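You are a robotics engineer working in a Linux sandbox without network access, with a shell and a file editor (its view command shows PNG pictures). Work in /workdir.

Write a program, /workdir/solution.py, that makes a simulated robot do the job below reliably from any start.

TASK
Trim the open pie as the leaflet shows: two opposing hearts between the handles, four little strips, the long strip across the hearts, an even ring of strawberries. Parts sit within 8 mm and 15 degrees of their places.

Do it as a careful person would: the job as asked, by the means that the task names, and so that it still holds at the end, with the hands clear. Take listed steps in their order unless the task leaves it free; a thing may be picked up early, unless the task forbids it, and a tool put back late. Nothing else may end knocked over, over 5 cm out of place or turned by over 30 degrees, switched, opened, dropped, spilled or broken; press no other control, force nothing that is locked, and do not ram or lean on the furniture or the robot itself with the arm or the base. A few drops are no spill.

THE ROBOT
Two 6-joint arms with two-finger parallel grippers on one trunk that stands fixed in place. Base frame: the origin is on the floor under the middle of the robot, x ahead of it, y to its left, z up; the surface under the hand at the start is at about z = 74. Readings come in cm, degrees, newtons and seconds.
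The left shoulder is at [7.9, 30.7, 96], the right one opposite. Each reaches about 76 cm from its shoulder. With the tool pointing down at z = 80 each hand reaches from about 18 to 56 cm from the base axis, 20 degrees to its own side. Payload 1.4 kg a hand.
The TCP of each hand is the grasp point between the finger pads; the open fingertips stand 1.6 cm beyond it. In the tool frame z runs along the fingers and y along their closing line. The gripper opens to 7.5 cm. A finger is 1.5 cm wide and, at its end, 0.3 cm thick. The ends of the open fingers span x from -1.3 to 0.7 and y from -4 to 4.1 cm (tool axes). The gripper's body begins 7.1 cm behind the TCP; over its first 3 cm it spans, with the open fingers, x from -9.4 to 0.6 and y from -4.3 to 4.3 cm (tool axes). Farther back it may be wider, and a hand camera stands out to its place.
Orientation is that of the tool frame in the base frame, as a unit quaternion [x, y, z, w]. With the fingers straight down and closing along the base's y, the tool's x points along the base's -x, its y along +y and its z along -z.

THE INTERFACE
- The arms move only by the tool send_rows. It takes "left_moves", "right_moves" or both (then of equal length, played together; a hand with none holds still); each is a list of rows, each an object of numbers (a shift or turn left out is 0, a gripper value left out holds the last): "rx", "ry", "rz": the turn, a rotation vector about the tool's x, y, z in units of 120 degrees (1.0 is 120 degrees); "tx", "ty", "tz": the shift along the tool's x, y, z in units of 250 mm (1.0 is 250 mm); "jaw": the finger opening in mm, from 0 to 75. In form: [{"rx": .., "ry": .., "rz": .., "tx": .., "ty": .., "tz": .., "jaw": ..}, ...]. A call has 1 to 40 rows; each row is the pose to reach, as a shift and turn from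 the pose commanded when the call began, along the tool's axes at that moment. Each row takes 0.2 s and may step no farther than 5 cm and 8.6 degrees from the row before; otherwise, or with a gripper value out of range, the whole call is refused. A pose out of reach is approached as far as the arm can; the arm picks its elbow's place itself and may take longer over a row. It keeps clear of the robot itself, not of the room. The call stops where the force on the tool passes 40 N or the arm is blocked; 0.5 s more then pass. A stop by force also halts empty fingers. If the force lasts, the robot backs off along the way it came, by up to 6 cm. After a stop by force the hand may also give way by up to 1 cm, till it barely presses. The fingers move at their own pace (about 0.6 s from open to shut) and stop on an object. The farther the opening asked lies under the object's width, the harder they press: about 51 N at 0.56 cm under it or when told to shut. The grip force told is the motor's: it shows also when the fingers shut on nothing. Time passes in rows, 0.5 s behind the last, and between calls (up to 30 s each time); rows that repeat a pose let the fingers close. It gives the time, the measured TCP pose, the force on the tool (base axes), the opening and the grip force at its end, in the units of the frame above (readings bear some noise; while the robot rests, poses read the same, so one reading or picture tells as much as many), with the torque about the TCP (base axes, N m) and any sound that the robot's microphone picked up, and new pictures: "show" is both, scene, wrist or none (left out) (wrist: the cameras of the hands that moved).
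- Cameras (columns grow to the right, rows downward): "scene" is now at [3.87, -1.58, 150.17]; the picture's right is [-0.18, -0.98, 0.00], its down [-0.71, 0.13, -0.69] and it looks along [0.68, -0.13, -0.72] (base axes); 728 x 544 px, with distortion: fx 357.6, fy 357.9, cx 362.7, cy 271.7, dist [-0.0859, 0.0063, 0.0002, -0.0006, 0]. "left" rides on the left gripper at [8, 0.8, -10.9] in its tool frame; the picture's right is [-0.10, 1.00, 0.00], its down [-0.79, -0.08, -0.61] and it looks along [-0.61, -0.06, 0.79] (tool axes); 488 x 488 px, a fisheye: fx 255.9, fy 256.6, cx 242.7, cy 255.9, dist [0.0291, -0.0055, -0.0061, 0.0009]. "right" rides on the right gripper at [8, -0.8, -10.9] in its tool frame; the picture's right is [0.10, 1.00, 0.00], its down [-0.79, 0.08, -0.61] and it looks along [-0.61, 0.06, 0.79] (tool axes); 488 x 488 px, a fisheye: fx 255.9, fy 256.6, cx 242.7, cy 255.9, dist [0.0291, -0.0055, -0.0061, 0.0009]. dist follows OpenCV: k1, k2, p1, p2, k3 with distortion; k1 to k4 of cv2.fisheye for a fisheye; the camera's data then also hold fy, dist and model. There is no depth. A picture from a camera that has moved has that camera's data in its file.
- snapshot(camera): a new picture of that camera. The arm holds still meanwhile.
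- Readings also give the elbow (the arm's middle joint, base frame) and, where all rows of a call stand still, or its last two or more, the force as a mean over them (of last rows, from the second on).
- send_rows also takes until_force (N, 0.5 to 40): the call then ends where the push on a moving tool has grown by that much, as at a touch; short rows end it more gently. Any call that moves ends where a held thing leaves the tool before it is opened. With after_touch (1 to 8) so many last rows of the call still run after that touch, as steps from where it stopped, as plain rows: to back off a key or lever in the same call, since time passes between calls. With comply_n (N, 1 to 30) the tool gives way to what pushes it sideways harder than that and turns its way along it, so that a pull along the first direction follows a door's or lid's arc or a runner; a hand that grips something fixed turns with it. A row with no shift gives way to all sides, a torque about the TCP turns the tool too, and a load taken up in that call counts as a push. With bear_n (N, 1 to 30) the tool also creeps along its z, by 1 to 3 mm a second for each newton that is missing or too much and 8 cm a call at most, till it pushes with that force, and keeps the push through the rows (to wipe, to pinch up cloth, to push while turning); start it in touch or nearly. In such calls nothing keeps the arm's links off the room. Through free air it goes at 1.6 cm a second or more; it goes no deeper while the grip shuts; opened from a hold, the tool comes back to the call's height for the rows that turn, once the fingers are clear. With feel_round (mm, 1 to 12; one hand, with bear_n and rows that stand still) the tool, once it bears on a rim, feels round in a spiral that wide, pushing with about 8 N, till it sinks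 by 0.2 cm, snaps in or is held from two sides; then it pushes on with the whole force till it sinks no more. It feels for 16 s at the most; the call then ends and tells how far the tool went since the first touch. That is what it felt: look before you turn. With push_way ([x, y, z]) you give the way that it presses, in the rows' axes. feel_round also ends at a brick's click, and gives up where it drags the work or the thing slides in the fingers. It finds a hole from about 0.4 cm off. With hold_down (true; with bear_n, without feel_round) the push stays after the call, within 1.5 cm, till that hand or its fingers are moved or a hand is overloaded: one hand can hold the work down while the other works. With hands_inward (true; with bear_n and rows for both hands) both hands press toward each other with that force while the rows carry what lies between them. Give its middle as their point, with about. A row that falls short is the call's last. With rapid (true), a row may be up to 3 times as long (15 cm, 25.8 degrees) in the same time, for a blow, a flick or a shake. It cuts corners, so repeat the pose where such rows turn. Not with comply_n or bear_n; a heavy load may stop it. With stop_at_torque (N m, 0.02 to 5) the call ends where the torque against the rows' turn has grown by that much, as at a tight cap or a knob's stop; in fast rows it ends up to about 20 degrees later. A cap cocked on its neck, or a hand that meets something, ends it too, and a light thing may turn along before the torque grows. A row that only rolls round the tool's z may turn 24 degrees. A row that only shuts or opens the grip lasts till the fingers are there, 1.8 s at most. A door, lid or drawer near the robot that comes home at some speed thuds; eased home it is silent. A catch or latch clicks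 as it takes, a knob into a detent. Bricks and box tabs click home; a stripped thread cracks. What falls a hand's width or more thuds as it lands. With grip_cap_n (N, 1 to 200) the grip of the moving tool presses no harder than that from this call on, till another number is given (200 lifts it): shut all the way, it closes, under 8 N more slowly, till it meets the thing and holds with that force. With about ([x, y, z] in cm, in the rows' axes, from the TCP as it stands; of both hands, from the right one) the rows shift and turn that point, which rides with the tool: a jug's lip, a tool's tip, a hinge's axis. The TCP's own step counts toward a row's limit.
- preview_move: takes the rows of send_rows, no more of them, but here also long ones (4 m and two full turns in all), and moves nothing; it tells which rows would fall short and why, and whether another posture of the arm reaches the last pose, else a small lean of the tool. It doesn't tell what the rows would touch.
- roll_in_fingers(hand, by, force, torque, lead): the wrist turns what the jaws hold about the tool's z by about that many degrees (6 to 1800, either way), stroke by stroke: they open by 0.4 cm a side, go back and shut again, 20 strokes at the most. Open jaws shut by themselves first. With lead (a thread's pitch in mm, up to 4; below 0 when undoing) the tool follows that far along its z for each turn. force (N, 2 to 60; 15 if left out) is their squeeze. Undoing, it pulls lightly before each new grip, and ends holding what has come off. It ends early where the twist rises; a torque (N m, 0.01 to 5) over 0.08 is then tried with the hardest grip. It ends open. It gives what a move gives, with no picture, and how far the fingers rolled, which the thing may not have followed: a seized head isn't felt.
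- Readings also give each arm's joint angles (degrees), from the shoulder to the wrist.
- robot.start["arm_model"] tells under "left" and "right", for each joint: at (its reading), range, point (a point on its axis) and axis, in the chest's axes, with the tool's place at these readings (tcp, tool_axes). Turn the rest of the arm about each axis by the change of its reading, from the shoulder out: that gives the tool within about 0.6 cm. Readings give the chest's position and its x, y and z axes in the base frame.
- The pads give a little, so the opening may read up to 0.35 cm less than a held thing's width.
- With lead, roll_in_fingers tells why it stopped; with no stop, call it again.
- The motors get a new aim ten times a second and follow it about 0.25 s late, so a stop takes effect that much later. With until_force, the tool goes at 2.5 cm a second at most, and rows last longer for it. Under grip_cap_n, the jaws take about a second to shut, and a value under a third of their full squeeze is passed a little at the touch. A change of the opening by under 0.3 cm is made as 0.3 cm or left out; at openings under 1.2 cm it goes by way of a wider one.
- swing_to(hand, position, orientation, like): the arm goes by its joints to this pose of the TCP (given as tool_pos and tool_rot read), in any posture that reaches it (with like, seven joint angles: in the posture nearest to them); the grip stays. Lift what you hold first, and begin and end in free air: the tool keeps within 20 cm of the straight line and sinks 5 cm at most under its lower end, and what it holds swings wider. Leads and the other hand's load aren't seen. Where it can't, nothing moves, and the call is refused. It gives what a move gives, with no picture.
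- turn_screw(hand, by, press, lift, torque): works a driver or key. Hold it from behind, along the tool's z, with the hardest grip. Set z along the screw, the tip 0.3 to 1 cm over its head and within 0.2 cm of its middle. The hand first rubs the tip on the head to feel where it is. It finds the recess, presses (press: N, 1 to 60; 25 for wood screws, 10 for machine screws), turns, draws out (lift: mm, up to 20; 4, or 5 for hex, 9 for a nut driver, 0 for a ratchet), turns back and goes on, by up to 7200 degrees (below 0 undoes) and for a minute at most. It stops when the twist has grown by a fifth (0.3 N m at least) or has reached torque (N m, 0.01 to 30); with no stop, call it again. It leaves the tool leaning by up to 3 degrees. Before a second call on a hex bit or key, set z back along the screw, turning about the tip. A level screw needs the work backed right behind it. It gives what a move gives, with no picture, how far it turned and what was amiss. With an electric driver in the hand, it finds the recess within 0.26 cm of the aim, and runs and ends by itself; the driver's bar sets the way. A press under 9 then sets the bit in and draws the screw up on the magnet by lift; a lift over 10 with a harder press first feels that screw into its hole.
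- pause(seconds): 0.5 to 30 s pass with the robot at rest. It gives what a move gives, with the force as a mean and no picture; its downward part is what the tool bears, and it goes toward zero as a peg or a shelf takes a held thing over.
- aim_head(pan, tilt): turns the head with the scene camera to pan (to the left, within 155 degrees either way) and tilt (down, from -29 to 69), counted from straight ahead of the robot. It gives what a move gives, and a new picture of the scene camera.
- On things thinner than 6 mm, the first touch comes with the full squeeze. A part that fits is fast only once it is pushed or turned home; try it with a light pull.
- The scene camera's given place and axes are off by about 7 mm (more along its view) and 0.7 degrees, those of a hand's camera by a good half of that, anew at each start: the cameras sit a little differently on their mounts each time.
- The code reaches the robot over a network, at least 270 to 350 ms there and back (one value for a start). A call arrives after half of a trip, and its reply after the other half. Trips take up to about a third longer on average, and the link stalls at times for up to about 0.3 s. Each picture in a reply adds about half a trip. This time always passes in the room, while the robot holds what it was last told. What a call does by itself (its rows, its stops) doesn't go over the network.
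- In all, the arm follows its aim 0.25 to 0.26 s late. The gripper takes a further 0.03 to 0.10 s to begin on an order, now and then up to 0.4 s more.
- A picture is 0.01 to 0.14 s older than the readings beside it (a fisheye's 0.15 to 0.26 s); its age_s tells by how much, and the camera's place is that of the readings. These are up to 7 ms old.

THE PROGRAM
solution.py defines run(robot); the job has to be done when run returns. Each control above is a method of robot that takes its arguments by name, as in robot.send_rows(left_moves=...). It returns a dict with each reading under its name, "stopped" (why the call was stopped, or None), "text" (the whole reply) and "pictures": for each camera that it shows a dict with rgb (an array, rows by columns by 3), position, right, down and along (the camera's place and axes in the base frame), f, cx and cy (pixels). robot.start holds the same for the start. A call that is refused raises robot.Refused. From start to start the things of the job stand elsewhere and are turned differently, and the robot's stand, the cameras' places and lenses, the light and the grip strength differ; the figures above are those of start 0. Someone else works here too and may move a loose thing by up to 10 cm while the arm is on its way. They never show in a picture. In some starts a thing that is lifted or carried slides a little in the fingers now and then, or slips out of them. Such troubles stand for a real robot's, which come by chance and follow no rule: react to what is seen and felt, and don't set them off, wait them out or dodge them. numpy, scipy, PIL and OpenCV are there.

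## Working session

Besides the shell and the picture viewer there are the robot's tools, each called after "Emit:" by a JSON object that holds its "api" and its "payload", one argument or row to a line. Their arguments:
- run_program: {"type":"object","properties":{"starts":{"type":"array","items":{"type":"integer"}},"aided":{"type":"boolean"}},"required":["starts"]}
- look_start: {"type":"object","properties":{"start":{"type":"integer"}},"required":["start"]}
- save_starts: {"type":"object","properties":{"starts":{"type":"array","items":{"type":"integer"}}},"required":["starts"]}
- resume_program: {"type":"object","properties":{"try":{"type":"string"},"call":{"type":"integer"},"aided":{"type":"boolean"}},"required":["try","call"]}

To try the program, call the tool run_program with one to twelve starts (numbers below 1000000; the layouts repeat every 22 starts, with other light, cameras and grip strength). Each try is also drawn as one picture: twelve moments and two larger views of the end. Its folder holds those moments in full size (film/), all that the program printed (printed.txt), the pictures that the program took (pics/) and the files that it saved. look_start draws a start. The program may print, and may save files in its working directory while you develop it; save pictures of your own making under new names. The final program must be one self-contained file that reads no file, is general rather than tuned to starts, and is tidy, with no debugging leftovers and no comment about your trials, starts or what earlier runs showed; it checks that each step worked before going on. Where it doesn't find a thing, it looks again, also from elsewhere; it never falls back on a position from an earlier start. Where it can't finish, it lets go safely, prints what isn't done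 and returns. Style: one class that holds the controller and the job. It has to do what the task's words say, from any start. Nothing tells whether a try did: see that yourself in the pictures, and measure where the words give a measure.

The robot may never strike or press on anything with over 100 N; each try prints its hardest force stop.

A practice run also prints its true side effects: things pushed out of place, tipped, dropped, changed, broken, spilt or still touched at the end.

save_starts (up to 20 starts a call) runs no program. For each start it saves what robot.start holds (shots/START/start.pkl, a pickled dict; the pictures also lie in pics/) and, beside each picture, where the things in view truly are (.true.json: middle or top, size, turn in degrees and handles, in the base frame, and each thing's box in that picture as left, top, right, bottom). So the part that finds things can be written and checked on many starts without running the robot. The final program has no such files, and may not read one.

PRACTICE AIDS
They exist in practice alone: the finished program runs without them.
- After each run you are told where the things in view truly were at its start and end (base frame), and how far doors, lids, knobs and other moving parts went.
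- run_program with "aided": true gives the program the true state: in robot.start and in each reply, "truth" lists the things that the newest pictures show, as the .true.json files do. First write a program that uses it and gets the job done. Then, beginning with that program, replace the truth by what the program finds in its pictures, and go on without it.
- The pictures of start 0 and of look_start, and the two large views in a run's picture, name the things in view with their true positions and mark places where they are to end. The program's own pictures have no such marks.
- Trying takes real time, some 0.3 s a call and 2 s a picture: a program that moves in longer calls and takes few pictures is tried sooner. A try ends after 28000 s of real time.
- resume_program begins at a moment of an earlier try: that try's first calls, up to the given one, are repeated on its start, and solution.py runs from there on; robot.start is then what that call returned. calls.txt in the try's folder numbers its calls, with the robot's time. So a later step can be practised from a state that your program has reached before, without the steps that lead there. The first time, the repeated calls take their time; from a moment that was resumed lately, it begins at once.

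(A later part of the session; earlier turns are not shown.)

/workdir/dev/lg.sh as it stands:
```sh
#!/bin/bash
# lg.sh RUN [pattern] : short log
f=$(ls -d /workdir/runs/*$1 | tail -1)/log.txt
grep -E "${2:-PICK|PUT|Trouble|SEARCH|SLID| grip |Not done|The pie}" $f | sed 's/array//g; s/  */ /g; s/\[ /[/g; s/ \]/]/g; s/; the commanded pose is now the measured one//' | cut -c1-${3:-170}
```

Emit:
{"api": "run_program", "payload": {
  "starts": [0,4,5,6,7,9,10,11,12,16,31,38],
  "aided": true
}}

```text
start 0: the program ran to its end; ended at 215 s after 66 calls; force stops 0; side effects: none; picture: runs/025_start0/film.png
truly, at the start (base frame, cm): thick pastry heart middle [54.6, 26.0, 75.2], turned 99.0 degrees; thick pastry heart middle [51.4, 17.1, 75.2], turned -90.0 degrees; little pastry strip middle [44.4, 29.2, 75.2], turned -12.0 degrees; little pastry strip middle [43.7, 24.5, 75.2], turned -4.0 degrees; little pastry strip middle [42.0, 20.9, 75.2], turned -34.0 degrees; little pastry strip middle [42.4, 15.2, 75.2], turned -4.0 degrees; long pastry strip middle [45.2, 9.7, 75.2], turned -6.0 degrees; hulled strawberry middle [68.6, -54.0, 75.7], turned 51.0 degrees; hulled strawberry middle [37.2, -33.3, 75.7], turned -60.0 degrees; hulled strawberry middle [72.6, -48.3, 75.7], turned 127.0 degrees; hulled strawberry middle [49.0, -51.1, 76.5], turned 86.0 degrees; hulled strawberry middle [28.8, -32.9, 75.7], turned -19.0 degrees; hulled strawberry middle [48.7, -64.0, 75.7], turned 172.0 degrees; hulled strawberry middle [54.9, -43.3, 76.5], turned 178.0 degrees; hulled strawberry middle [71.7, -61.1, 75.7], turned 73.0 degrees; hulled strawberry middle [35.6, -21.1, 75.7], turned -87.0 degrees
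truly, at the end (base frame, cm): thick pastry heart middle [54.6, 26.0, 75.2], turned 99.0 degrees; thick pastry heart middle [51.4, 17.1, 75.2], turned -90.0 degrees; little pastry strip middle [44.4, 29.2, 75.2], turned -12.0 degrees; little pastry strip middle [43.7, 24.5, 75.2], turned -4.0 degrees; little pastry strip middle [42.0, 20.9, 75.2], turned -34.0 degrees; little pastry strip middle [42.4, 15.2, 75.2], turned -4.0 degrees; long pastry strip middle [45.2, 9.7, 75.2], turned -6.0 degrees; hulled strawberry middle [41.3, -58.2, 75.7], turned 36.0 degrees; hulled strawberry middle [37.2, -33.3, 75.7], turned -60.0 degrees; hulled strawberry middle [55.2, -37.2, 76.5], turned 127.0 degrees; hulled strawberry middle [49.0, -51.1, 76.5], turned 86.0 degrees; hulled strawberry middle [28.8, -32.9, 75.7], turned -19.0 degrees; hulled strawberry middle [48.7, -64.0, 75.7], turned 172.0 degrees; hulled strawberry middle [54.9, -43.3, 76.5], turned 178.0 degrees; hulled strawberry middle [41.4, -51.2, 75.7], turned 1.0 degrees; hulled strawberry middle [35.6, -21.1, 75.7], turned -87.0 degrees
Trouble: there is no room to take a berry this way
Trouble: there is no room to take a berry this way
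Trouble: the fingers did not get a berry properly
Trouble: stop
Not done: heart, heart, little strip, little strip, little strip, little strip, long strip, berry, berry, berr
real 173 s, cpu 15 s

start 4: the program ran to its end; ended at 263 s after 85 calls; force stops 0; side effects: none; picture: runs/025_start4/film.png
truly, at the start (base frame, cm): thick pastry heart middle [63.2, 25.5, 75.2], turned -111.0 degrees; thick pastry heart middle [62.4, 15.6, 75.2], turned 71.0 degrees; little pastry strip middle [55.3, 29.9, 75.2], turned -17.0 degrees; little pastry strip middle [54.3, 25.3, 75.2], turned -9.0 degrees; little pastry strip middle [53.2, 20.7, 75.2], turned -17.0 degrees; little pastry strip middle [52.2, 16.1, 75.2], turned -9.0 degrees; long pastry strip middle [54.6, 10.5, 75.2], turned -11.0 degrees; hulled strawberry middle [51.2, -57.4, 76.5], turned 70.0 degrees; hulled strawberry middle [71.4, -38.2, 75.7], turned -154.0 degrees; hulled strawberry middle [43.8, -51.9, 75.2], turned -111.0 degrees; hulled strawberry middle [38.5, -65.3, 75.7], turned -141.0 degrees; hulled strawberry middle [58.8, -49.2, 76.5], turned -29.0 degrees; hulled strawberry middle [76.6, -40.5, 75.7], turned 167.0 degrees; hulled strawberry middle [43.9, -19.8, 75.7], turned 120.0 degrees; hulled strawberry middle [64.0, -64.2, 75.7], turned -142.0 degrees; hulled strawberry middle [36.9, -46.4, 75.7], turned 12.0 degrees
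truly, at the end (base frame, cm): thick pastry heart middle [63.2, 25.5, 75.2], turned -111.0 degrees; thick pastry heart middle [62.4, 15.6, 75.2], turned 71.0 degrees; little pastry strip middle [55.3, 29.9, 75.2], turned -17.0 degrees; little pastry strip middle [54.3, 25.3, 75.2], turned -9.0 degrees; little pastry strip middle [53.2, 20.7, 75.2], turned -17.0 degrees; little pastry strip middle [52.2, 16.1, 75.2], turned -9.0 degrees; long pastry strip middle [54.6, 10.5, 75.2], turned -11.0 degrees; hulled strawberry middle [51.2, -57.4, 76.5], turned 70.0 degrees; hulled strawberry middle [71.4, -38.2, 75.7], turned -154.0 degrees; hulled strawberry middle [43.8, -51.9, 75.2], turned -111.0 degrees; hulled strawberry middle [38.5, -65.3, 75.7], turned -141.0 degrees; hulled strawberry middle [58.8, -49.2, 76.5], turned -29.0 degrees; hulled strawberry middle [75.6, -38.8, 75.7], turned 161.0 degrees; hulled strawberry middle [43.9, -19.8, 75.7], turned 120.0 degrees; hulled strawberry middle [64.0, -64.2, 75.7], turned -142.0 degrees; hulled strawberry middle [36.9, -46.4, 75.7], turned 12.0 degrees
Trouble: the fingers did not get a berry properly
Trouble: the fingers did not get a berry properly
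Trouble: the fingers did not get a berry properly
Trouble: the fingers did not get a berry properly
Trouble: the fingers did not get a berry properly
Trouble: the fingers did not get a berry properly
Trouble: the fingers did not get a berry properly
Trouble: stop
Not done: heart, heart, little strip, little strip, little strip, little strip, long strip, berry, berry, berr
real 178 s, cpu 17 s

start 5: the program ran to its end; ended at 162 s after 37 calls; force stops 0; side effects: none; picture: runs/025_start5/film.png
truly, at the start (base frame, cm): thick pastry heart middle [48.6, 7.5, 75.2], turned 11.0 degrees; thick pastry heart middle [44.6, -1.0, 75.2], turned 46.0 degrees; little pastry strip middle [39.4, 11.7, 75.2], turned -13.0 degrees; little pastry strip middle [38.7, 7.1, 75.2], turned -5.0 degrees; little pastry strip middle [37.9, 2.4, 75.2], turned -13.0 degrees; little pastry strip middle [37.1, -2.2, 75.2], turned -5.0 degrees; long pastry strip middle [38.7, -9.4, 75.2], turned -13.0 degrees; hulled strawberry middle [55.0, -69.5, 76.5], turned -40.0 degrees; hulled strawberry middle [64.1, -60.5, 75.7], turned 109.0 degrees; hulled strawberry middle [26.5, -46.2, 75.7], turned -25.0 degrees; hulled strawberry middle [44.4, -78.7, 75.7], turned 143.0 degrees; hulled strawberry middle [64.6, -77.1, 75.7], turned -73.0 degrees; hulled strawberry middle [73.1, -50.6, 75.7], turned -103.0 degrees; hulled strawberry middle [24.8, -59.4, 75.7], turned 127.0 degrees; hulled strawberry middle [56.2, -60.9, 76.5], turned -114.0 degrees; hulled strawberry middle [37.7, -39.3, 75.7], turned 112.0 degrees
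truly, at the end (base frame, cm): thick pastry heart middle [48.6, 7.5, 75.2], turned 11.0 degrees; thick pastry heart middle [44.6, -1.0, 75.2], turned 46.0 degrees; little pastry strip middle [39.4, 11.7, 75.2], turned -13.0 degrees; little pastry strip middle [38.7, 7.1, 75.2], turned -5.0 degrees; little pastry strip middle [37.9, 2.4, 75.2], turned -13.0 degrees; little pastry strip middle [37.1, -2.2, 75.2], turned -5.0 degrees; long pastry strip middle [38.7, -9.4, 75.2], turned -13.0 degrees; hulled strawberry middle [55.0, -69.5, 76.5], turned -40.0 degrees; hulled strawberry middle [64.1, -60.5, 75.7], turned 109.0 degrees; hulled strawberry middle [26.5, -46.2, 75.7], turned -25.0 degrees; hulled strawberry middle [44.4, -78.7, 75.7], turned 143.0 degrees; hulled strawberry middle [64.6, -77.1, 75.7], turned -73.0 degrees; hulled strawberry middle [73.1, -50.6, 75.7], turned -103.0 degrees; hulled strawberry middle [24.8, -59.4, 75.7], turned 127.0 degrees; hulled strawberry middle [56.2, -60.9, 76.5], turned -114.0 degrees; hulled strawberry middle [37.7, -39.3, 75.7], turned 112.0 degrees
Trouble: stop
Not done: heart, heart, little strip, little strip, little strip, little strip, long strip, berry, berry, berr
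real 123 s, cpu 17 s

start 6: the program ran to its end; ended at 161 s after 45 calls; force stops 0; side effects: none; picture: runs/025_start6/film.png
truly, at the start (base frame, cm): thick pastry heart middle [57.4, 37.6, 75.2], turned -157.0 degrees; thick pastry heart middle [58.3, 28.4, 75.2], turned -87.0 degrees; little pastry strip middle [50.6, 39.9, 75.2], turned -9.0 degrees; little pastry strip middle [50.2, 35.2, 75.2], turned -1.0 degrees; little pastry strip middle [48.2, 32.1, 75.2], turned 0.0 degrees; little pastry strip middle [49.4, 25.9, 75.2], turned -1.0 degrees; long pastry strip middle [52.6, 20.6, 75.2], turned -3.0 degrees; hulled strawberry middle [53.9, -52.8, 75.7], turned 118.0 degrees; hulled strawberry middle [30.2, -37.5, 75.7], turned 61.0 degrees; hulled strawberry middle [32.5, -18.3, 75.7], turned -9.0 degrees; hulled strawberry middle [52.4, -42.4, 76.5], turned 147.0 degrees; hulled strawberry middle [76.8, -32.5, 75.7], turned -138.0 degrees; hulled strawberry middle [77.5, -26.8, 75.7], turned -138.0 degrees; hulled strawberry middle [65.1, -27.6, 76.5], turned -54.0 degrees; hulled strawberry middle [39.9, -19.5, 75.7], turned -160.0 degrees; hulled strawberry middle [71.1, -36.5, 75.7], turned 151.0 degrees
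truly, at the end (base frame, cm): thick pastry heart middle [57.4, 37.6, 75.2], turned -157.0 degrees; thick pastry heart middle [58.3, 28.4, 75.2], turned -87.0 degrees; little pastry strip middle [50.6, 39.9, 75.2], turned -9.0 degrees; little pastry strip middle [50.2, 35.2, 75.2], turned -1.0 degrees; little pastry strip middle [48.2, 32.1, 75.2], turned 0.0 degrees; little pastry strip middle [49.4, 25.9, 75.2], turned -1.0 degrees; long pastry strip middle [52.6, 20.6, 75.2], turned -3.0 degrees; hulled strawberry middle [53.9, -52.8, 75.7], turned 118.0 degrees; hulled strawberry middle [30.2, -37.5, 75.7], turned 61.0 degrees; hulled strawberry middle [32.5, -18.3, 75.7], turned -9.0 degrees; hulled strawberry middle [52.4, -42.4, 76.5], turned 147.0 degrees; hulled strawberry middle [50.7, -36.5, 76.5], turned -179.0 degrees; hulled strawberry middle [54.4, -29.7, 76.5], turned 177.0 degrees; hulled strawberry middle [65.1, -27.6, 76.5], turned -54.0 degrees; hulled strawberry middle [39.9, -19.5, 75.7], turned -160.0 degrees; hulled strawberry middle [71.1, -36.5, 75.7], turned 151.0 degrees
Trouble: stop
Not done: heart, heart, little strip, little strip, little strip, little strip, long strip, berry, berry, berr
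real 134 s, cpu 14 s

start 7: the program ran to its end; ended at 223 s after 65 calls; force stops 0; side effects: none; picture: runs/025_start7/film.png
truly, at the start (base frame, cm): thick pastry heart middle [57.1, 29.7, 75.2], turned -47.0 degrees; thick pastry heart middle [54.3, 22.6, 75.2], turned -88.0 degrees; little pastry strip middle [46.9, 34.4, 75.2], turned -10.0 degrees; little pastry strip middle [46.4, 29.7, 75.2], turned -2.0 degrees; little pastry strip middle [44.6, 25.4, 75.2], turned 141.0 degrees; little pastry strip middle [45.3, 20.4, 75.2], turned -2.0 degrees; long pastry strip middle [48.4, 15.0, 75.2], turned -4.0 degrees; hulled strawberry middle [67.3, -51.7, 75.7], turned 14.0 degrees; hulled strawberry middle [77.7, -37.9, 75.7], turned -135.0 degrees; hulled strawberry middle [32.0, -52.6, 75.7], turned 6.0 degrees; hulled strawberry middle [74.4, -29.2, 75.7], turned 15.0 degrees; hulled strawberry middle [41.2, -51.6, 75.7], turned -8.0 degrees; hulled strawberry middle [57.6, -61.3, 75.7], turned -56.0 degrees; hulled strawberry middle [58.5, -30.0, 76.5], turned 92.0 degrees; hulled strawberry middle [49.4, -49.9, 76.5], turned 47.0 degrees; hulled strawberry middle [54.1, -35.7, 76.5], turned -156.0 degrees
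truly, at the end (base frame, cm): thick pastry heart middle [57.1, 29.7, 75.2], turned -47.0 degrees; thick pastry heart middle [54.3, 22.6, 75.2], turned -88.0 degrees; little pastry strip middle [46.9, 34.4, 75.2], turned -10.0 degrees; little pastry strip middle [46.4, 29.7, 75.2], turned -2.0 degrees; little pastry strip middle [44.6, 25.4, 75.2], turned 141.0 degrees; little pastry strip middle [45.3, 20.4, 75.2], turned -2.0 degrees; long pastry strip middle [48.4, 15.0, 75.2], turned -4.0 degrees; hulled strawberry middle [67.3, -51.7, 75.7], turned 14.0 degrees; hulled strawberry middle [79.3, -32.8, 75.7], turned -162.0 degrees; hulled strawberry middle [32.0, -52.6, 75.7], turned 6.0 degrees; hulled strawberry middle [74.4, -29.2, 75.7], turned 15.0 degrees; hulled strawberry middle [41.2, -51.6, 75.7], turned -8.0 degrees; hulled strawberry middle [57.6, -61.3, 75.7], turned -56.0 degrees; hulled strawberry middle [43.5, -23.0, 75.7], turned 61.0 degrees; hulled strawberry middle [49.4, -49.9, 76.5], turned 47.0 degrees; hulled strawberry middle [54.1, -35.7, 76.5], turned -156.0 degrees
Trouble: there is no room to take a berry this way
Trouble: a berry slipped out of the fingers
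Trouble: there is no room to take a berry this way
Trouble: the fingers did not get a berry properly
Trouble: there is no room to take a berry this way
Trouble: the fingers did not get a berry properly
Trouble: stop
Not done: heart, heart, little strip, little strip, little strip, little strip, long strip, berry, berry, berr
real 170 s, cpu 17 s

start 9: the program ran to its end; ended at 132 s after 35 calls; force stops 0; side effects: none; picture: runs/025_start9/film.png
truly, at the start (base frame, cm): thick pastry heart middle [62.0, 24.7, 75.2], turned -44.0 degrees; thick pastry heart middle [60.8, 15.6, 75.2], turned -79.0 degrees; little pastry strip middle [51.5, 25.9, 75.2], turned -1.0 degrees; little pastry strip middle [51.8, 21.3, 75.2], turned 7.0 degrees; little pastry strip middle [52.1, 16.6, 75.2], turned -1.0 degrees; little pastry strip middle [52.4, 11.9, 75.2], turned 7.0 degrees; long pastry strip middle [56.3, 7.1, 75.2], turned 5.0 degrees; hulled strawberry middle [51.6, -46.4, 76.5], turned -52.0 degrees; hulled strawberry middle [40.9, -40.5, 75.7], turned -170.0 degrees; hulled strawberry middle [38.1, -20.7, 75.7], turned 27.0 degrees; hulled strawberry middle [71.2, -55.3, 75.7], turned 48.0 degrees; hulled strawberry middle [79.3, -40.0, 75.7], turned -17.0 degrees; hulled strawberry middle [40.9, -29.6, 75.7], turned -18.0 degrees; hulled strawberry middle [61.3, -56.4, 76.5], turned -58.0 degrees; hulled strawberry middle [37.6, -58.4, 75.7], turned -76.0 degrees; hulled strawberry middle [43.5, -51.6, 75.2], turned -84.0 degrees
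truly, at the end (base frame, cm): thick pastry heart middle [62.0, 24.7, 75.2], turned -44.0 degrees; thick pastry heart middle [60.8, 15.6, 75.2], turned -79.0 degrees; little pastry strip middle [51.5, 25.9, 75.2], turned -1.0 degrees; little pastry strip middle [51.8, 21.3, 75.2], turned 7.0 degrees; little pastry strip middle [52.1, 16.6, 75.2], turned -1.0 degrees; little pastry strip middle [52.4, 11.9, 75.2], turned 7.0 degrees; long pastry strip middle [56.3, 7.1, 75.2], turned 5.0 degrees; hulled strawberry middle [51.6, -46.4, 76.5], turned -53.0 degrees; hulled strawberry middle [40.9, -40.5, 75.7], turned -170.0 degrees; hulled strawberry middle [38.1, -20.7, 75.7], turned 27.0 degrees; hulled strawberry middle [71.2, -55.3, 75.7], turned 48.0 degrees; hulled strawberry middle [58.8, -40.6, 76.5], turned 40.0 degrees; hulled strawberry middle [40.9, -29.6, 75.7], turned -18.0 degrees; hulled strawberry middle [61.3, -56.5, 76.5], turned -58.0 degrees; hulled strawberry middle [37.6, -58.4, 75.7], turned -76.0 degrees; hulled strawberry middle [43.5, -51.6, 75.2], turned -84.0 degrees
Trouble: stop
Not done: heart, heart, little strip, little strip, little strip, little strip, long strip, berry, berry, berr
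real 110 s, cpu 13 s

start 10: the program ran to its end; ended at 170 s after 46 calls; force stops 0; side effects: none; picture: runs/025_start10/film.png
truly, at the start (base frame, cm): thick pastry heart middle [55.4, 30.2, 75.2], turned -78.0 degrees; thick pastry heart middle [58.4, 22.4, 75.2], turned -62.0 degrees; little pastry strip middle [44.6, 30.6, 75.2], turned -54.0 degrees; little pastry strip middle [46.2, 25.2, 75.2], turned -75.0 degrees; little pastry strip middle [49.7, 20.8, 75.2], turned 16.0 degrees; little pastry strip middle [51.4, 16.3, 75.2], turned 24.0 degrees; long pastry strip middle [56.5, 12.9, 75.2], turned 22.0 degrees; hulled strawberry middle [75.5, -51.5, 75.7], turned 89.0 degrees; hulled strawberry middle [59.7, -60.2, 75.7], turned -48.0 degrees; hulled strawberry middle [78.3, -35.3, 75.7], turned 171.0 degrees; hulled strawberry middle [44.2, -39.7, 75.7], turned 23.0 degrees; hulled strawberry middle [43.9, -47.0, 75.7], turned 147.0 degrees; hulled strawberry middle [49.8, -6.4, 75.7], turned 87.0 degrees; hulled strawberry middle [65.5, -32.2, 76.5], turned 72.0 degrees; hulled strawberry middle [39.3, -21.3, 75.7], turned 168.0 degrees; hulled strawberry middle [46.7, -14.3, 75.7], turned 18.0 degrees
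truly, at the end (base frame, cm): thick pastry heart middle [55.4, 30.2, 75.2], turned -78.0 degrees; thick pastry heart middle [58.4, 22.4, 75.2], turned -62.0 degrees; little pastry strip middle [44.6, 30.6, 75.2], turned -54.0 degrees; little pastry strip middle [46.2, 25.2, 75.2], turned -75.0 degrees; little pastry strip middle [49.7, 20.8, 75.2], turned 16.0 degrees; little pastry strip middle [51.4, 16.3, 75.2], turned 24.0 degrees; long pastry strip middle [56.5, 12.9, 75.2], turned 22.0 degrees; hulled strawberry middle [48.6, -50.0, 75.7], turned 43.0 degrees; hulled strawberry middle [59.7, -60.2, 75.7], turned -48.0 degrees; hulled strawberry middle [48.6, -22.3, 75.7], turned -128.0 degrees; hulled strawberry middle [44.2, -39.7, 75.7], turned 23.0 degrees; hulled strawberry middle [43.9, -47.0, 75.7], turned 147.0 degrees; hulled strawberry middle [49.8, -6.4, 75.7], turned 87.0 degrees; hulled strawberry middle [60.4, -35.7, 76.5], turned 71.0 degrees; hulled strawberry middle [39.3, -21.3, 75.7], turned 168.0 degrees; hulled strawberry middle [46.7, -14.3, 75.7], turned 18.0 degrees
Trouble: there is no room to take a berry this way
Trouble: a berry is not where it was
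Trouble: there is no room to take a berry this way
Trouble: stop
Not done: heart, heart, little strip, little strip, little strip, little strip, long strip, berry, berry, berr
real 139 s, cpu 15 s

start 11: the program ran to its end; ended at 280 s after 91 calls; force stops 0; side effects: none; picture: runs/025_start11/film.png
truly, at the start (base frame, cm): thick pastry heart middle [54.9, 36.0, 75.2], turned -93.0 degrees; thick pastry heart middle [55.7, 27.7, 75.2], turned -77.0 degrees; little pastry strip middle [46.1, 37.7, 75.2], turned 1.0 degrees; little pastry strip middle [46.5, 33.1, 75.2], turned 9.0 degrees; little pastry strip middle [46.9, 28.4, 75.2], turned 1.0 degrees; little pastry strip middle [47.3, 23.7, 75.2], turned 9.0 degrees; long pastry strip middle [51.4, 19.0, 75.2], turned 7.0 degrees; hulled strawberry middle [39.1, -42.9, 75.7], turned -18.0 degrees; hulled strawberry middle [77.0, -25.7, 75.7], turned -34.0 degrees; hulled strawberry middle [54.9, -35.2, 76.5], turned 167.0 degrees; hulled strawberry middle [69.7, -52.0, 75.2], turned 163.0 degrees; hulled strawberry middle [66.8, -32.5, 76.5], turned 36.0 degrees; hulled strawberry middle [55.5, -25.5, 76.5], turned -131.0 degrees; hulled strawberry middle [47.0, -40.6, 75.7], turned 65.0 degrees; hulled strawberry middle [78.6, -32.0, 75.7], turned 24.0 degrees; hulled strawberry middle [59.1, -53.1, 75.7], turned 180.0 degrees
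truly, at the end (base frame, cm): thick pastry heart middle [54.9, 36.0, 75.2], turned -93.0 degrees; thick pastry heart middle [55.7, 27.7, 75.2], turned -77.0 degrees; little pastry strip middle [46.1, 37.7, 75.2], turned 1.0 degrees; little pastry strip middle [46.5, 33.1, 75.2], turned 9.0 degrees; little pastry strip middle [46.9, 28.4, 75.2], turned 1.0 degrees; little pastry strip middle [47.3, 23.7, 75.2], turned 9.0 degrees; long pastry strip middle [51.4, 19.0, 75.2], turned 7.0 degrees; hulled strawberry middle [39.1, -42.9, 75.7], turned -18.0 degrees; hulled strawberry middle [48.2, -17.4, 75.7], turned 25.0 degrees; hulled strawberry middle [54.9, -35.2, 76.5], turned 167.0 degrees; hulled strawberry middle [44.9, -48.2, 75.2], turned -136.0 degrees; hulled strawberry middle [66.8, -32.5, 76.5], turned 36.0 degrees; hulled strawberry middle [55.5, -25.5, 76.5], turned -131.0 degrees; hulled strawberry middle [47.0, -40.6, 75.7], turned 65.0 degrees; hulled strawberry middle [79.7, -39.4, 75.7], turned -39.0 degrees; hulled strawberry middle [59.1, -53.1, 75.7], turned 180.0 degrees
Trouble: the fingers did not get a berry properly
Trouble: the fingers did not get a berry properly
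Trouble: the fingers did not get a berry properly
Trouble: the fingers did not get a berry properly
Trouble: the fingers did not get a berry properly
Trouble: stop
Not done: heart, heart, little strip, little strip, little strip, little strip, long strip, berry, berry, berr
real 207 s, cpu 18 s

start 12: the program ran to its end; ended at 129 s after 35 calls; force stops 0; side effects: none; picture: runs/025_start12/film.png
truly, at the start (base frame, cm): thick pastry heart middle [52.5, 33.5, 75.2], turned -122.0 degrees; thick pastry heart middle [49.1, 25.9, 75.2], turned -106.0 degrees; little pastry strip middle [48.1, 40.2, 75.2], turned -60.0 degrees; little pastry strip middle [43.7, 35.1, 75.2], turned -20.0 degrees; little pastry strip middle [41.8, 30.8, 75.2], turned -28.0 degrees; little pastry strip middle [39.9, 26.5, 75.2], turned -20.0 degrees; long pastry strip middle [41.1, 20.5, 75.2], turned -22.0 degrees; hulled strawberry middle [68.9, -47.6, 76.5], turned 151.0 degrees; hulled strawberry middle [65.9, -56.5, 75.2], turned -165.0 degrees; hulled strawberry middle [39.8, -19.0, 75.7], turned -18.0 degrees; hulled strawberry middle [67.4, -25.0, 75.7], turned -125.0 degrees; hulled strawberry middle [58.7, -28.5, 76.5], turned 166.0 degrees; hulled strawberry middle [35.2, -51.1, 75.7], turned 21.0 degrees; hulled strawberry middle [64.3, -43.5, 76.5], turned -96.0 degrees; hulled strawberry middle [49.4, -53.6, 75.2], turned -82.0 degrees; hulled strawberry middle [44.1, -46.4, 75.7], turned -2.0 degrees
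truly, at the end (base frame, cm): thick pastry heart middle [52.5, 33.5, 75.2], turned -122.0 degrees; thick pastry heart middle [49.1, 25.9, 75.2], turned -106.0 degrees; little pastry strip middle [48.1, 40.2, 75.2], turned -60.0 degrees; little pastry strip middle [43.7, 35.1, 75.2], turned -20.0 degrees; little pastry strip middle [41.8, 30.8, 75.2], turned -28.0 degrees; little pastry strip middle [39.9, 26.5, 75.2], turned -20.0 degrees; long pastry strip middle [41.1, 20.5, 75.2], turned -22.0 degrees; hulled strawberry middle [68.9, -47.6, 76.5], turned 151.0 degrees; hulled strawberry middle [64.1, -55.9, 75.2], turned -166.0 degrees; hulled strawberry middle [39.8, -19.0, 75.7], turned -18.0 degrees; hulled strawberry middle [67.4, -25.0, 75.7], turned -125.0 degrees; hulled strawberry middle [58.7, -28.5, 76.5], turned 166.0 degrees; hulled strawberry middle [35.2, -51.1, 75.7], turned 21.0 degrees; hulled strawberry middle [64.3, -43.5, 76.5], turned -96.0 degrees; hulled strawberry middle [49.4, -53.6, 75.2], turned -82.0 degrees; hulled strawberry middle [44.1, -46.4, 75.7], turned -2.0 degrees
Trouble: the fingers did not get a berry properly
Trouble: stop
Not done: heart, heart, little strip, little strip, little strip, little strip, long strip, berry, berry, berr
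real 98 s, cpu 13 s

start 16: the program ran to its end; ended at 198 s after 62 calls; force stops 0; side effects: none; picture: runs/025_start16/film.png
truly, at the start (base frame, cm): thick pastry heart middle [50.8, 25.1, 75.2], turned -91.0 degrees; thick pastry heart middle [53.0, 14.7, 75.2], turned -17.0 degrees; little pastry strip middle [42.0, 26.5, 75.2], turned 3.0 degrees; little pastry strip middle [42.5, 21.8, 75.2], turned 11.0 degrees; little pastry strip middle [43.1, 17.1, 75.2], turned 3.0 degrees; little pastry strip middle [43.7, 12.5, 75.2], turned 11.0 degrees; long pastry strip middle [47.9, 8.0, 75.2], turned 9.0 degrees; hulled strawberry middle [74.7, -52.1, 75.2], turned 109.0 degrees; hulled strawberry middle [75.4, -44.2, 75.2], turned 135.0 degrees; hulled strawberry middle [35.3, -27.3, 75.7], turned 89.0 degrees; hulled strawberry middle [65.6, -49.9, 76.5], turned 128.0 degrees; hulled strawberry middle [51.0, -52.9, 75.9], turned -112.0 degrees; hulled strawberry middle [71.8, -33.0, 75.2], turned 169.0 degrees; hulled strawberry middle [35.7, -53.6, 75.7], turned -28.0 degrees; hulled strawberry middle [69.4, -57.3, 76.5], turned -18.0 degrees; hulled strawberry middle [62.5, -44.0, 76.5], turned -104.0 degrees
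truly, at the end (base frame, cm): thick pastry heart middle [50.8, 25.1, 75.2], turned -91.0 degrees; thick pastry heart middle [53.0, 14.7, 75.2], turned -17.0 degrees; little pastry strip middle [42.0, 26.5, 75.2], turned 3.0 degrees; little pastry strip middle [42.5, 21.8, 75.2], turned 11.0 degrees; little pastry strip middle [43.1, 17.1, 75.2], turned 3.0 degrees; little pastry strip middle [43.7, 12.5, 75.2], turned 11.0 degrees; long pastry strip middle [47.9, 8.0, 75.2], turned 9.0 degrees; hulled strawberry middle [47.5, -48.1, 75.2], turned 72.0 degrees; hulled strawberry middle [43.8, -55.4, 75.2], turned 136.0 degrees; hulled strawberry middle [35.3, -27.3, 75.7], turned 89.0 degrees; hulled strawberry middle [65.6, -49.9, 76.5], turned 128.0 degrees; hulled strawberry middle [51.0, -52.9, 75.9], turned -112.0 degrees; hulled strawberry middle [50.4, -30.9, 75.2], turned -175.0 degrees; hulled strawberry middle [35.7, -53.6, 75.7], turned -28.0 degrees; hulled strawberry middle [69.4, -57.3, 76.5], turned -18.0 degrees; hulled strawberry middle [62.5, -44.0, 76.5], turned -104.0 degrees
Trouble: stop
Not done: heart, heart, little strip, little strip, little strip, little strip, long strip, berry, berry, berr
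real 156 s, cpu 17 s

start 31: the program ran to its end; ended at 134 s after 35 calls; force stops 0; side effects: none; picture: runs/025_start31/film.png
truly, at the start (base frame, cm): thick pastry heart middle [62.0, 24.7, 75.2], turned -44.0 degrees; thick pastry heart middle [60.8, 15.6, 75.2], turned -79.0 degrees; little pastry strip middle [51.5, 25.9, 75.2], turned -1.0 degrees; little pastry strip middle [51.8, 21.3, 75.2], turned 7.0 degrees; little pastry strip middle [52.1, 16.6, 75.2], turned -1.0 degrees; little pastry strip middle [52.4, 11.9, 75.2], turned 7.0 degrees; long pastry strip middle [56.3, 7.1, 75.2], turned 5.0 degrees; hulled strawberry middle [51.6, -46.4, 76.5], turned -52.0 degrees; hulled strawberry middle [40.9, -40.5, 75.7], turned -170.0 degrees; hulled strawberry middle [38.1, -20.7, 75.7], turned 27.0 degrees; hulled strawberry middle [71.2, -55.3, 75.7], turned 48.0 degrees; hulled strawberry middle [79.3, -40.0, 75.7], turned -17.0 degrees; hulled strawberry middle [40.9, -29.6, 75.7], turned -18.0 degrees; hulled strawberry middle [61.3, -56.4, 76.5], turned -58.0 degrees; hulled strawberry middle [37.6, -58.4, 75.7], turned -76.0 degrees; hulled strawberry middle [43.5, -51.6, 75.2], turned -84.0 degrees
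truly, at the end (base frame, cm): thick pastry heart middle [62.0, 24.7, 75.2], turned -44.0 degrees; thick pastry heart middle [60.8, 15.6, 75.2], turned -79.0 degrees; little pastry strip middle [51.5, 25.9, 75.2], turned -1.0 degrees; little pastry strip middle [51.8, 21.3, 75.2], turned 7.0 degrees; little pastry strip middle [52.1, 16.6, 75.2], turned -1.0 degrees; little pastry strip middle [52.4, 11.9, 75.2], turned 7.0 degrees; long pastry strip middle [56.3, 7.1, 75.2], turned 5.0 degrees; hulled strawberry middle [51.6, -46.4, 76.5], turned -52.0 degrees; hulled strawberry middle [40.9, -40.5, 75.7], turned -170.0 degrees; hulled strawberry middle [38.1, -20.7, 75.7], turned 27.0 degrees; hulled strawberry middle [71.2, -55.3, 75.7], turned 48.0 degrees; hulled strawberry middle [58.7, -41.1, 76.5], turned 42.0 degrees; hulled strawberry middle [40.9, -29.6, 75.7], turned -18.0 degrees; hulled strawberry middle [61.3, -56.4, 76.5], turned -58.0 degrees; hulled strawberry middle [37.6, -58.4, 75.7], turned -76.0 degrees; hulled strawberry middle [43.5, -51.6, 75.2], turned -84.0 degrees
Trouble: stop
Not done: heart, heart, little strip, little strip, little strip, little strip, long strip, berry, berry, berr
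real 108 s, cpu 12 s

start 38: the program ran to its end; ended at 198 s after 59 calls; force stops 0; side effects: none; picture: runs/025_start38/film.png
truly, at the start (base frame, cm): thick pastry heart middle [50.8, 25.1, 75.2], turned -91.0 degrees; thick pastry heart middle [53.0, 14.7, 75.2], turned -17.0 degrees; little pastry strip middle [42.0, 26.5, 75.2], turned 3.0 degrees; little pastry strip middle [42.5, 21.8, 75.2], turned 11.0 degrees; little pastry strip middle [43.1, 17.1, 75.2], turned 3.0 degrees; little pastry strip middle [43.7, 12.5, 75.2], turned 11.0 degrees; long pastry strip middle [47.9, 8.0, 75.2], turned 9.0 degrees; hulled strawberry middle [74.7, -52.1, 75.2], turned 109.0 degrees; hulled strawberry middle [75.4, -44.2, 75.2], turned 135.0 degrees; hulled strawberry middle [35.3, -27.3, 75.7], turned 89.0 degrees; hulled strawberry middle [65.6, -49.9, 76.5], turned 128.0 degrees; hulled strawberry middle [51.0, -52.9, 75.9], turned -112.0 degrees; hulled strawberry middle [71.8, -33.0, 75.2], turned 169.0 degrees; hulled strawberry middle [35.7, -53.6, 75.7], turned -28.0 degrees; hulled strawberry middle [69.4, -57.3, 76.5], turned -18.0 degrees; hulled strawberry middle [62.5, -44.0, 76.5], turned -104.0 degrees
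truly, at the end (base frame, cm): thick pastry heart middle [50.8, 25.1, 75.2], turned -91.0 degrees; thick pastry heart middle [53.0, 14.7, 75.2], turned -17.0 degrees; little pastry strip middle [42.0, 26.5, 75.2], turned 3.0 degrees; little pastry strip middle [42.5, 21.8, 75.2], turned 11.0 degrees; little pastry strip middle [43.1, 17.1, 75.2], turned 3.0 degrees; little pastry strip middle [43.7, 12.5, 75.2], turned 11.0 degrees; long pastry strip middle [47.9, 8.0, 75.2], turned 9.0 degrees; hulled strawberry middle [48.9, -43.6, 75.2], turned 73.0 degrees; hulled strawberry middle [44.8, -36.7, 75.2], turned -163.0 degrees; hulled strawberry middle [35.3, -27.3, 75.7], turned 89.0 degrees; hulled strawberry middle [65.6, -49.9, 76.5], turned 128.0 degrees; hulled strawberry middle [51.0, -52.9, 75.9], turned -112.0 degrees; hulled strawberry middle [51.7, -33.4, 75.2], turned 169.0 degrees; hulled strawberry middle [35.7, -53.6, 75.7], turned -28.0 degrees; hulled strawberry middle [69.4, -57.3, 76.5], turned -18.0 degrees; hulled strawberry middle [62.5, -44.0, 76.5], turned -104.0 degrees
Trouble: stop
Not done: heart, heart, little strip, little strip, little strip, little strip, long strip, berry, berry, berr
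real 163 s, cpu 18 s
```

```bash
cd /workdir/dev; for s in 0 4 5 6 7 9 10 11 12 16 31 38; do echo "== $s"; ./lg.sh 025_start$s "FAR|PICK|Trouble| grip " 200 | sed -E 's/^ ?[0-9]+ [0-9.]+ //; s/ right cost [0-9.]+//; s/ to \[[^]]*\]//; s/at \[[^]]*\]//; s/q \[[^]]*\]//; s/Trouble: //; s/the fingers did not get a berry properly/-/; s/there is no room to take a berry this way/NOROOM/' | tr '\n' '|' | sed 's/|FAR/\nFAR/g' | cut -c1-230; echo; done
```

```text
== 0
FAR berry11:73.5|PICK berry11  tilt 60/60 slant 0.61 w 3.19 jaw 4.2 |NOROOM
FAR berry11:73.6 berry15:70.0|PICK berry15  tilt 54/54 slant 0.00 w 2.50 jaw 3.2 |grip True 381>255/36 255>255/34
FAR berry11:73.8|PICK berry11  tilt 62/62 slant 0.62 w 3.20 jaw 4.2 |NOROOM
FAR berry11:73.8|PICK berry11  tilt 61/62 slant 0.67 w 3.29 jaw 4.3 |grip False 415>139/10|-
FAR berry11:75.5|PICK berry16  tilt 50/50 slant 0.00 w 2.79 jaw 3.5 |grip True 398>258/47 258>258/51
FAR berry11:74.8|PICK berry11  tilt 65/66 slant -0.70 w 3.32 jaw 4.3 |grip True 428>313/22 313>313/23
FAR|stop|

== 4
FAR berry14:72.5|PICK berry14  tilt 64/64 slant 0.69 w 3.30 jaw 4.3 |grip False 430>168/16 168>446/1 446>0/1|-
FAR berry14:72.6|PICK berry14  tilt 63/64 slant 0.68 w 3.30 jaw 4.3 |grip False 427>0/386|-
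FAR berry14:72.6|PICK berry14  tilt 63/64 slant 0.68 w 3.30 jaw 4.3 |grip False 432>0/294|-
FAR berry14:72.6|PICK berry14  tilt 63/64 slant 0.68 w 3.30 jaw 4.3 |grip False 427>0/413|-
FAR berry14:72.6|PICK berry14  tilt 63/64 slant 0.68 w 3.30 jaw 4.3 |grip False 425>0/410|-
FAR berry14:72.5|PICK berry14  tilt 63/64 slant 0.68 w 3.30 jaw 4.3 |grip False 422>0/408|-
FAR berry14:72.5|PICK berry14  tilt 63/64 slant 0.68 w 3.30 jaw 4.3 |grip False 432>0/268|-|stop|

== 5
FAR berry11:76.4L|stop|

== 6
FAR berry11:71.3 berry13:72.1|PICK berry11  tilt 54/54 slant -0.30 w 2.70 jaw 3.4 |grip True 400>283/19 283>351/0 351>273/41 273>273/41
FAR berry13:71.9|PICK berry13  tilt 56/57 slant -0.48 w 2.99 jaw 4.0 |grip True 400>289/41 289>289/34
FAR|stop|

== 7
FAR berry16:72.0|PICK berry16  tilt 57/57 slant 0.47 w 2.99 jaw 4.0 |NOROOM
FAR berry16:72.0|PICK berry16  tilt 57/57 slant 0.47 w 2.99 jaw 4.0 |grip True 460>167/24 167>172/5|a berry slipped out of the fingers
FAR berry16:73.0|PICK berry16  tilt 58/58 slant 0.55 w 3.06 jaw 4.0 |NOROOM
FAR berry16:73.2|PICK berry16  tilt 60/60 slant 0.56 w 3.08 jaw 4.1 |grip False 400>189/19 189>418/5 418>0/59|-
FAR berry16:72.7|PICK berry14  tilt 26/26 slant 0.00 w 2.79 jaw 3.5 |grip True 400>257/32 257>257/37
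FAR berry16:73.1|PICK berry16  tilt 62/62 slant 0.62 w 3.20 jaw 4.2 |NOROOM
FAR berry16:73.1|PICK berry16  tilt 63/64 slant 0.68 w 3.30 jaw 4.3 |grip False 418>150/19|-|stop|

== 9
FAR berry12:73.2|PICK berry12  tilt 61/60 slant 0.56 w 3.08 jaw 4.1 |grip True 471>298/39 298>298/44
FAR|stop|

== 10
FAR berry11:72.3 berry16:72.6|PICK berry16  tilt 57/57 slant 0.48 w 2.99 jaw 4.0 |NOROOM
FAR berry11:72.3 berry16:72.6|PICK berry16  tilt 58/58 slant -0.55 w 3.06 jaw 4.0 |grip True 401>305/20 305>305/20
FAR berry11:72.4|PICK berry15  tilt 30/30 slant 0.00 w 2.79 jaw 3.5 |a berry is not where it was
FAR berry11:72.3|PICK berry11  tilt 59/58 slant 0.54 w 3.06 jaw 4.0 |NOROOM
FAR berry11:72.4|PICK berry11  tilt 60/60 slant 0.61 w 3.19 jaw 4.2 |grip True 413>293/48 293>295/49
FAR|stop|

== 11
FAR berry9:72.8 berry15:71.2 berry16:67.7L|PICK berry16  lying tilt 50/50 slant 0.26 w 3.09 jaw 4.1 |grip True 472>300/51 300>300/42
FAR berry9:72.7 berry15:71.1|PICK berry15  tilt 54/54 slant -0.00 w 2.50 jaw 3.2 |grip True 378>261/59 261>261/54
FAR berry9:73.1|PICK berry9  tilt 60/60 slant -0.61 w 3.19 jaw 4.2 |grip False 421>246/17 246>437/1 437>250/11 250>441/1 441>4/2|-
FAR berry9:73.4|PICK berry9  tilt 64/64 slant -0.69 w 3.30 jaw 4.3 |grip False 421>215/13 215>445/0 445>0/1|-
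FAR berry9:74.2|PICK berry9  tilt 64/64 slant -0.69 w 3.30 jaw 4.3 |grip False 421>0/403|-
FAR berry9:74.4|PICK berry9  tilt 64/64 slant -0.69 w 3.30 jaw 4.3 |grip False 433>0/409|-
FAR berry9:74.6|PICK berry9  tilt 65/65 slant 0.74 w 3.41 jaw 4.4 |grip False 433>0/250|-|stop|

== 12
FAR berry15:65.0L|PICK berry15  lying tilt 40/40 slant 0.00 w 3.29 jaw 4.3 |grip False 501>314/18 314>445/1 445>0/188|-
FAR|stop|

== 16
FAR berry13:70.4L berry14:71.8L berry16:65.5L|PICK berry16  lying tilt 40/40 slant -0.00 w 3.64 jaw 4.6 |grip True 459>324/66 327>333/41
FAR berry13:70.5L berry14:71.9L|PICK berry14  lying tilt 55/55 slant -0.41 w 2.70 jaw 3.7 |grip True 432>276/17 276>384/0 384>270/23 270>270/23
FAR berry13:70.4L|PICK berry13  lying tilt 52/52 slant 0.00 w 2.76 jaw 3.7 |grip True 429>273/26 273>273/28
FAR|stop|

== 31
FAR berry14:73.2|PICK berry14  tilt 60/60 slant 0.61 w 3.19 jaw 4.2 |grip True 420>302/32 302>305/35
FAR|stop|

== 38
FAR berry13:70.6L berry14:72.1L berry16:65.6L|PICK berry16  lying tilt 40/40 slant -0.00 w 3.64 jaw 4.6 |grip True 460>331/187 331>335/41
FAR berry13:70.5L berry14:72.0L|PICK berry14  lying tilt 55/55 slant -0.41 w 2.70 jaw 3.7 |grip True 425>269/30 269>269/25
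FAR berry13:70.5L|PICK berry13  lying tilt 52/52 slant 0.00 w 2.76 jaw 3.7 |grip True 429>277/26 277>277/32
FAR|stop|
```

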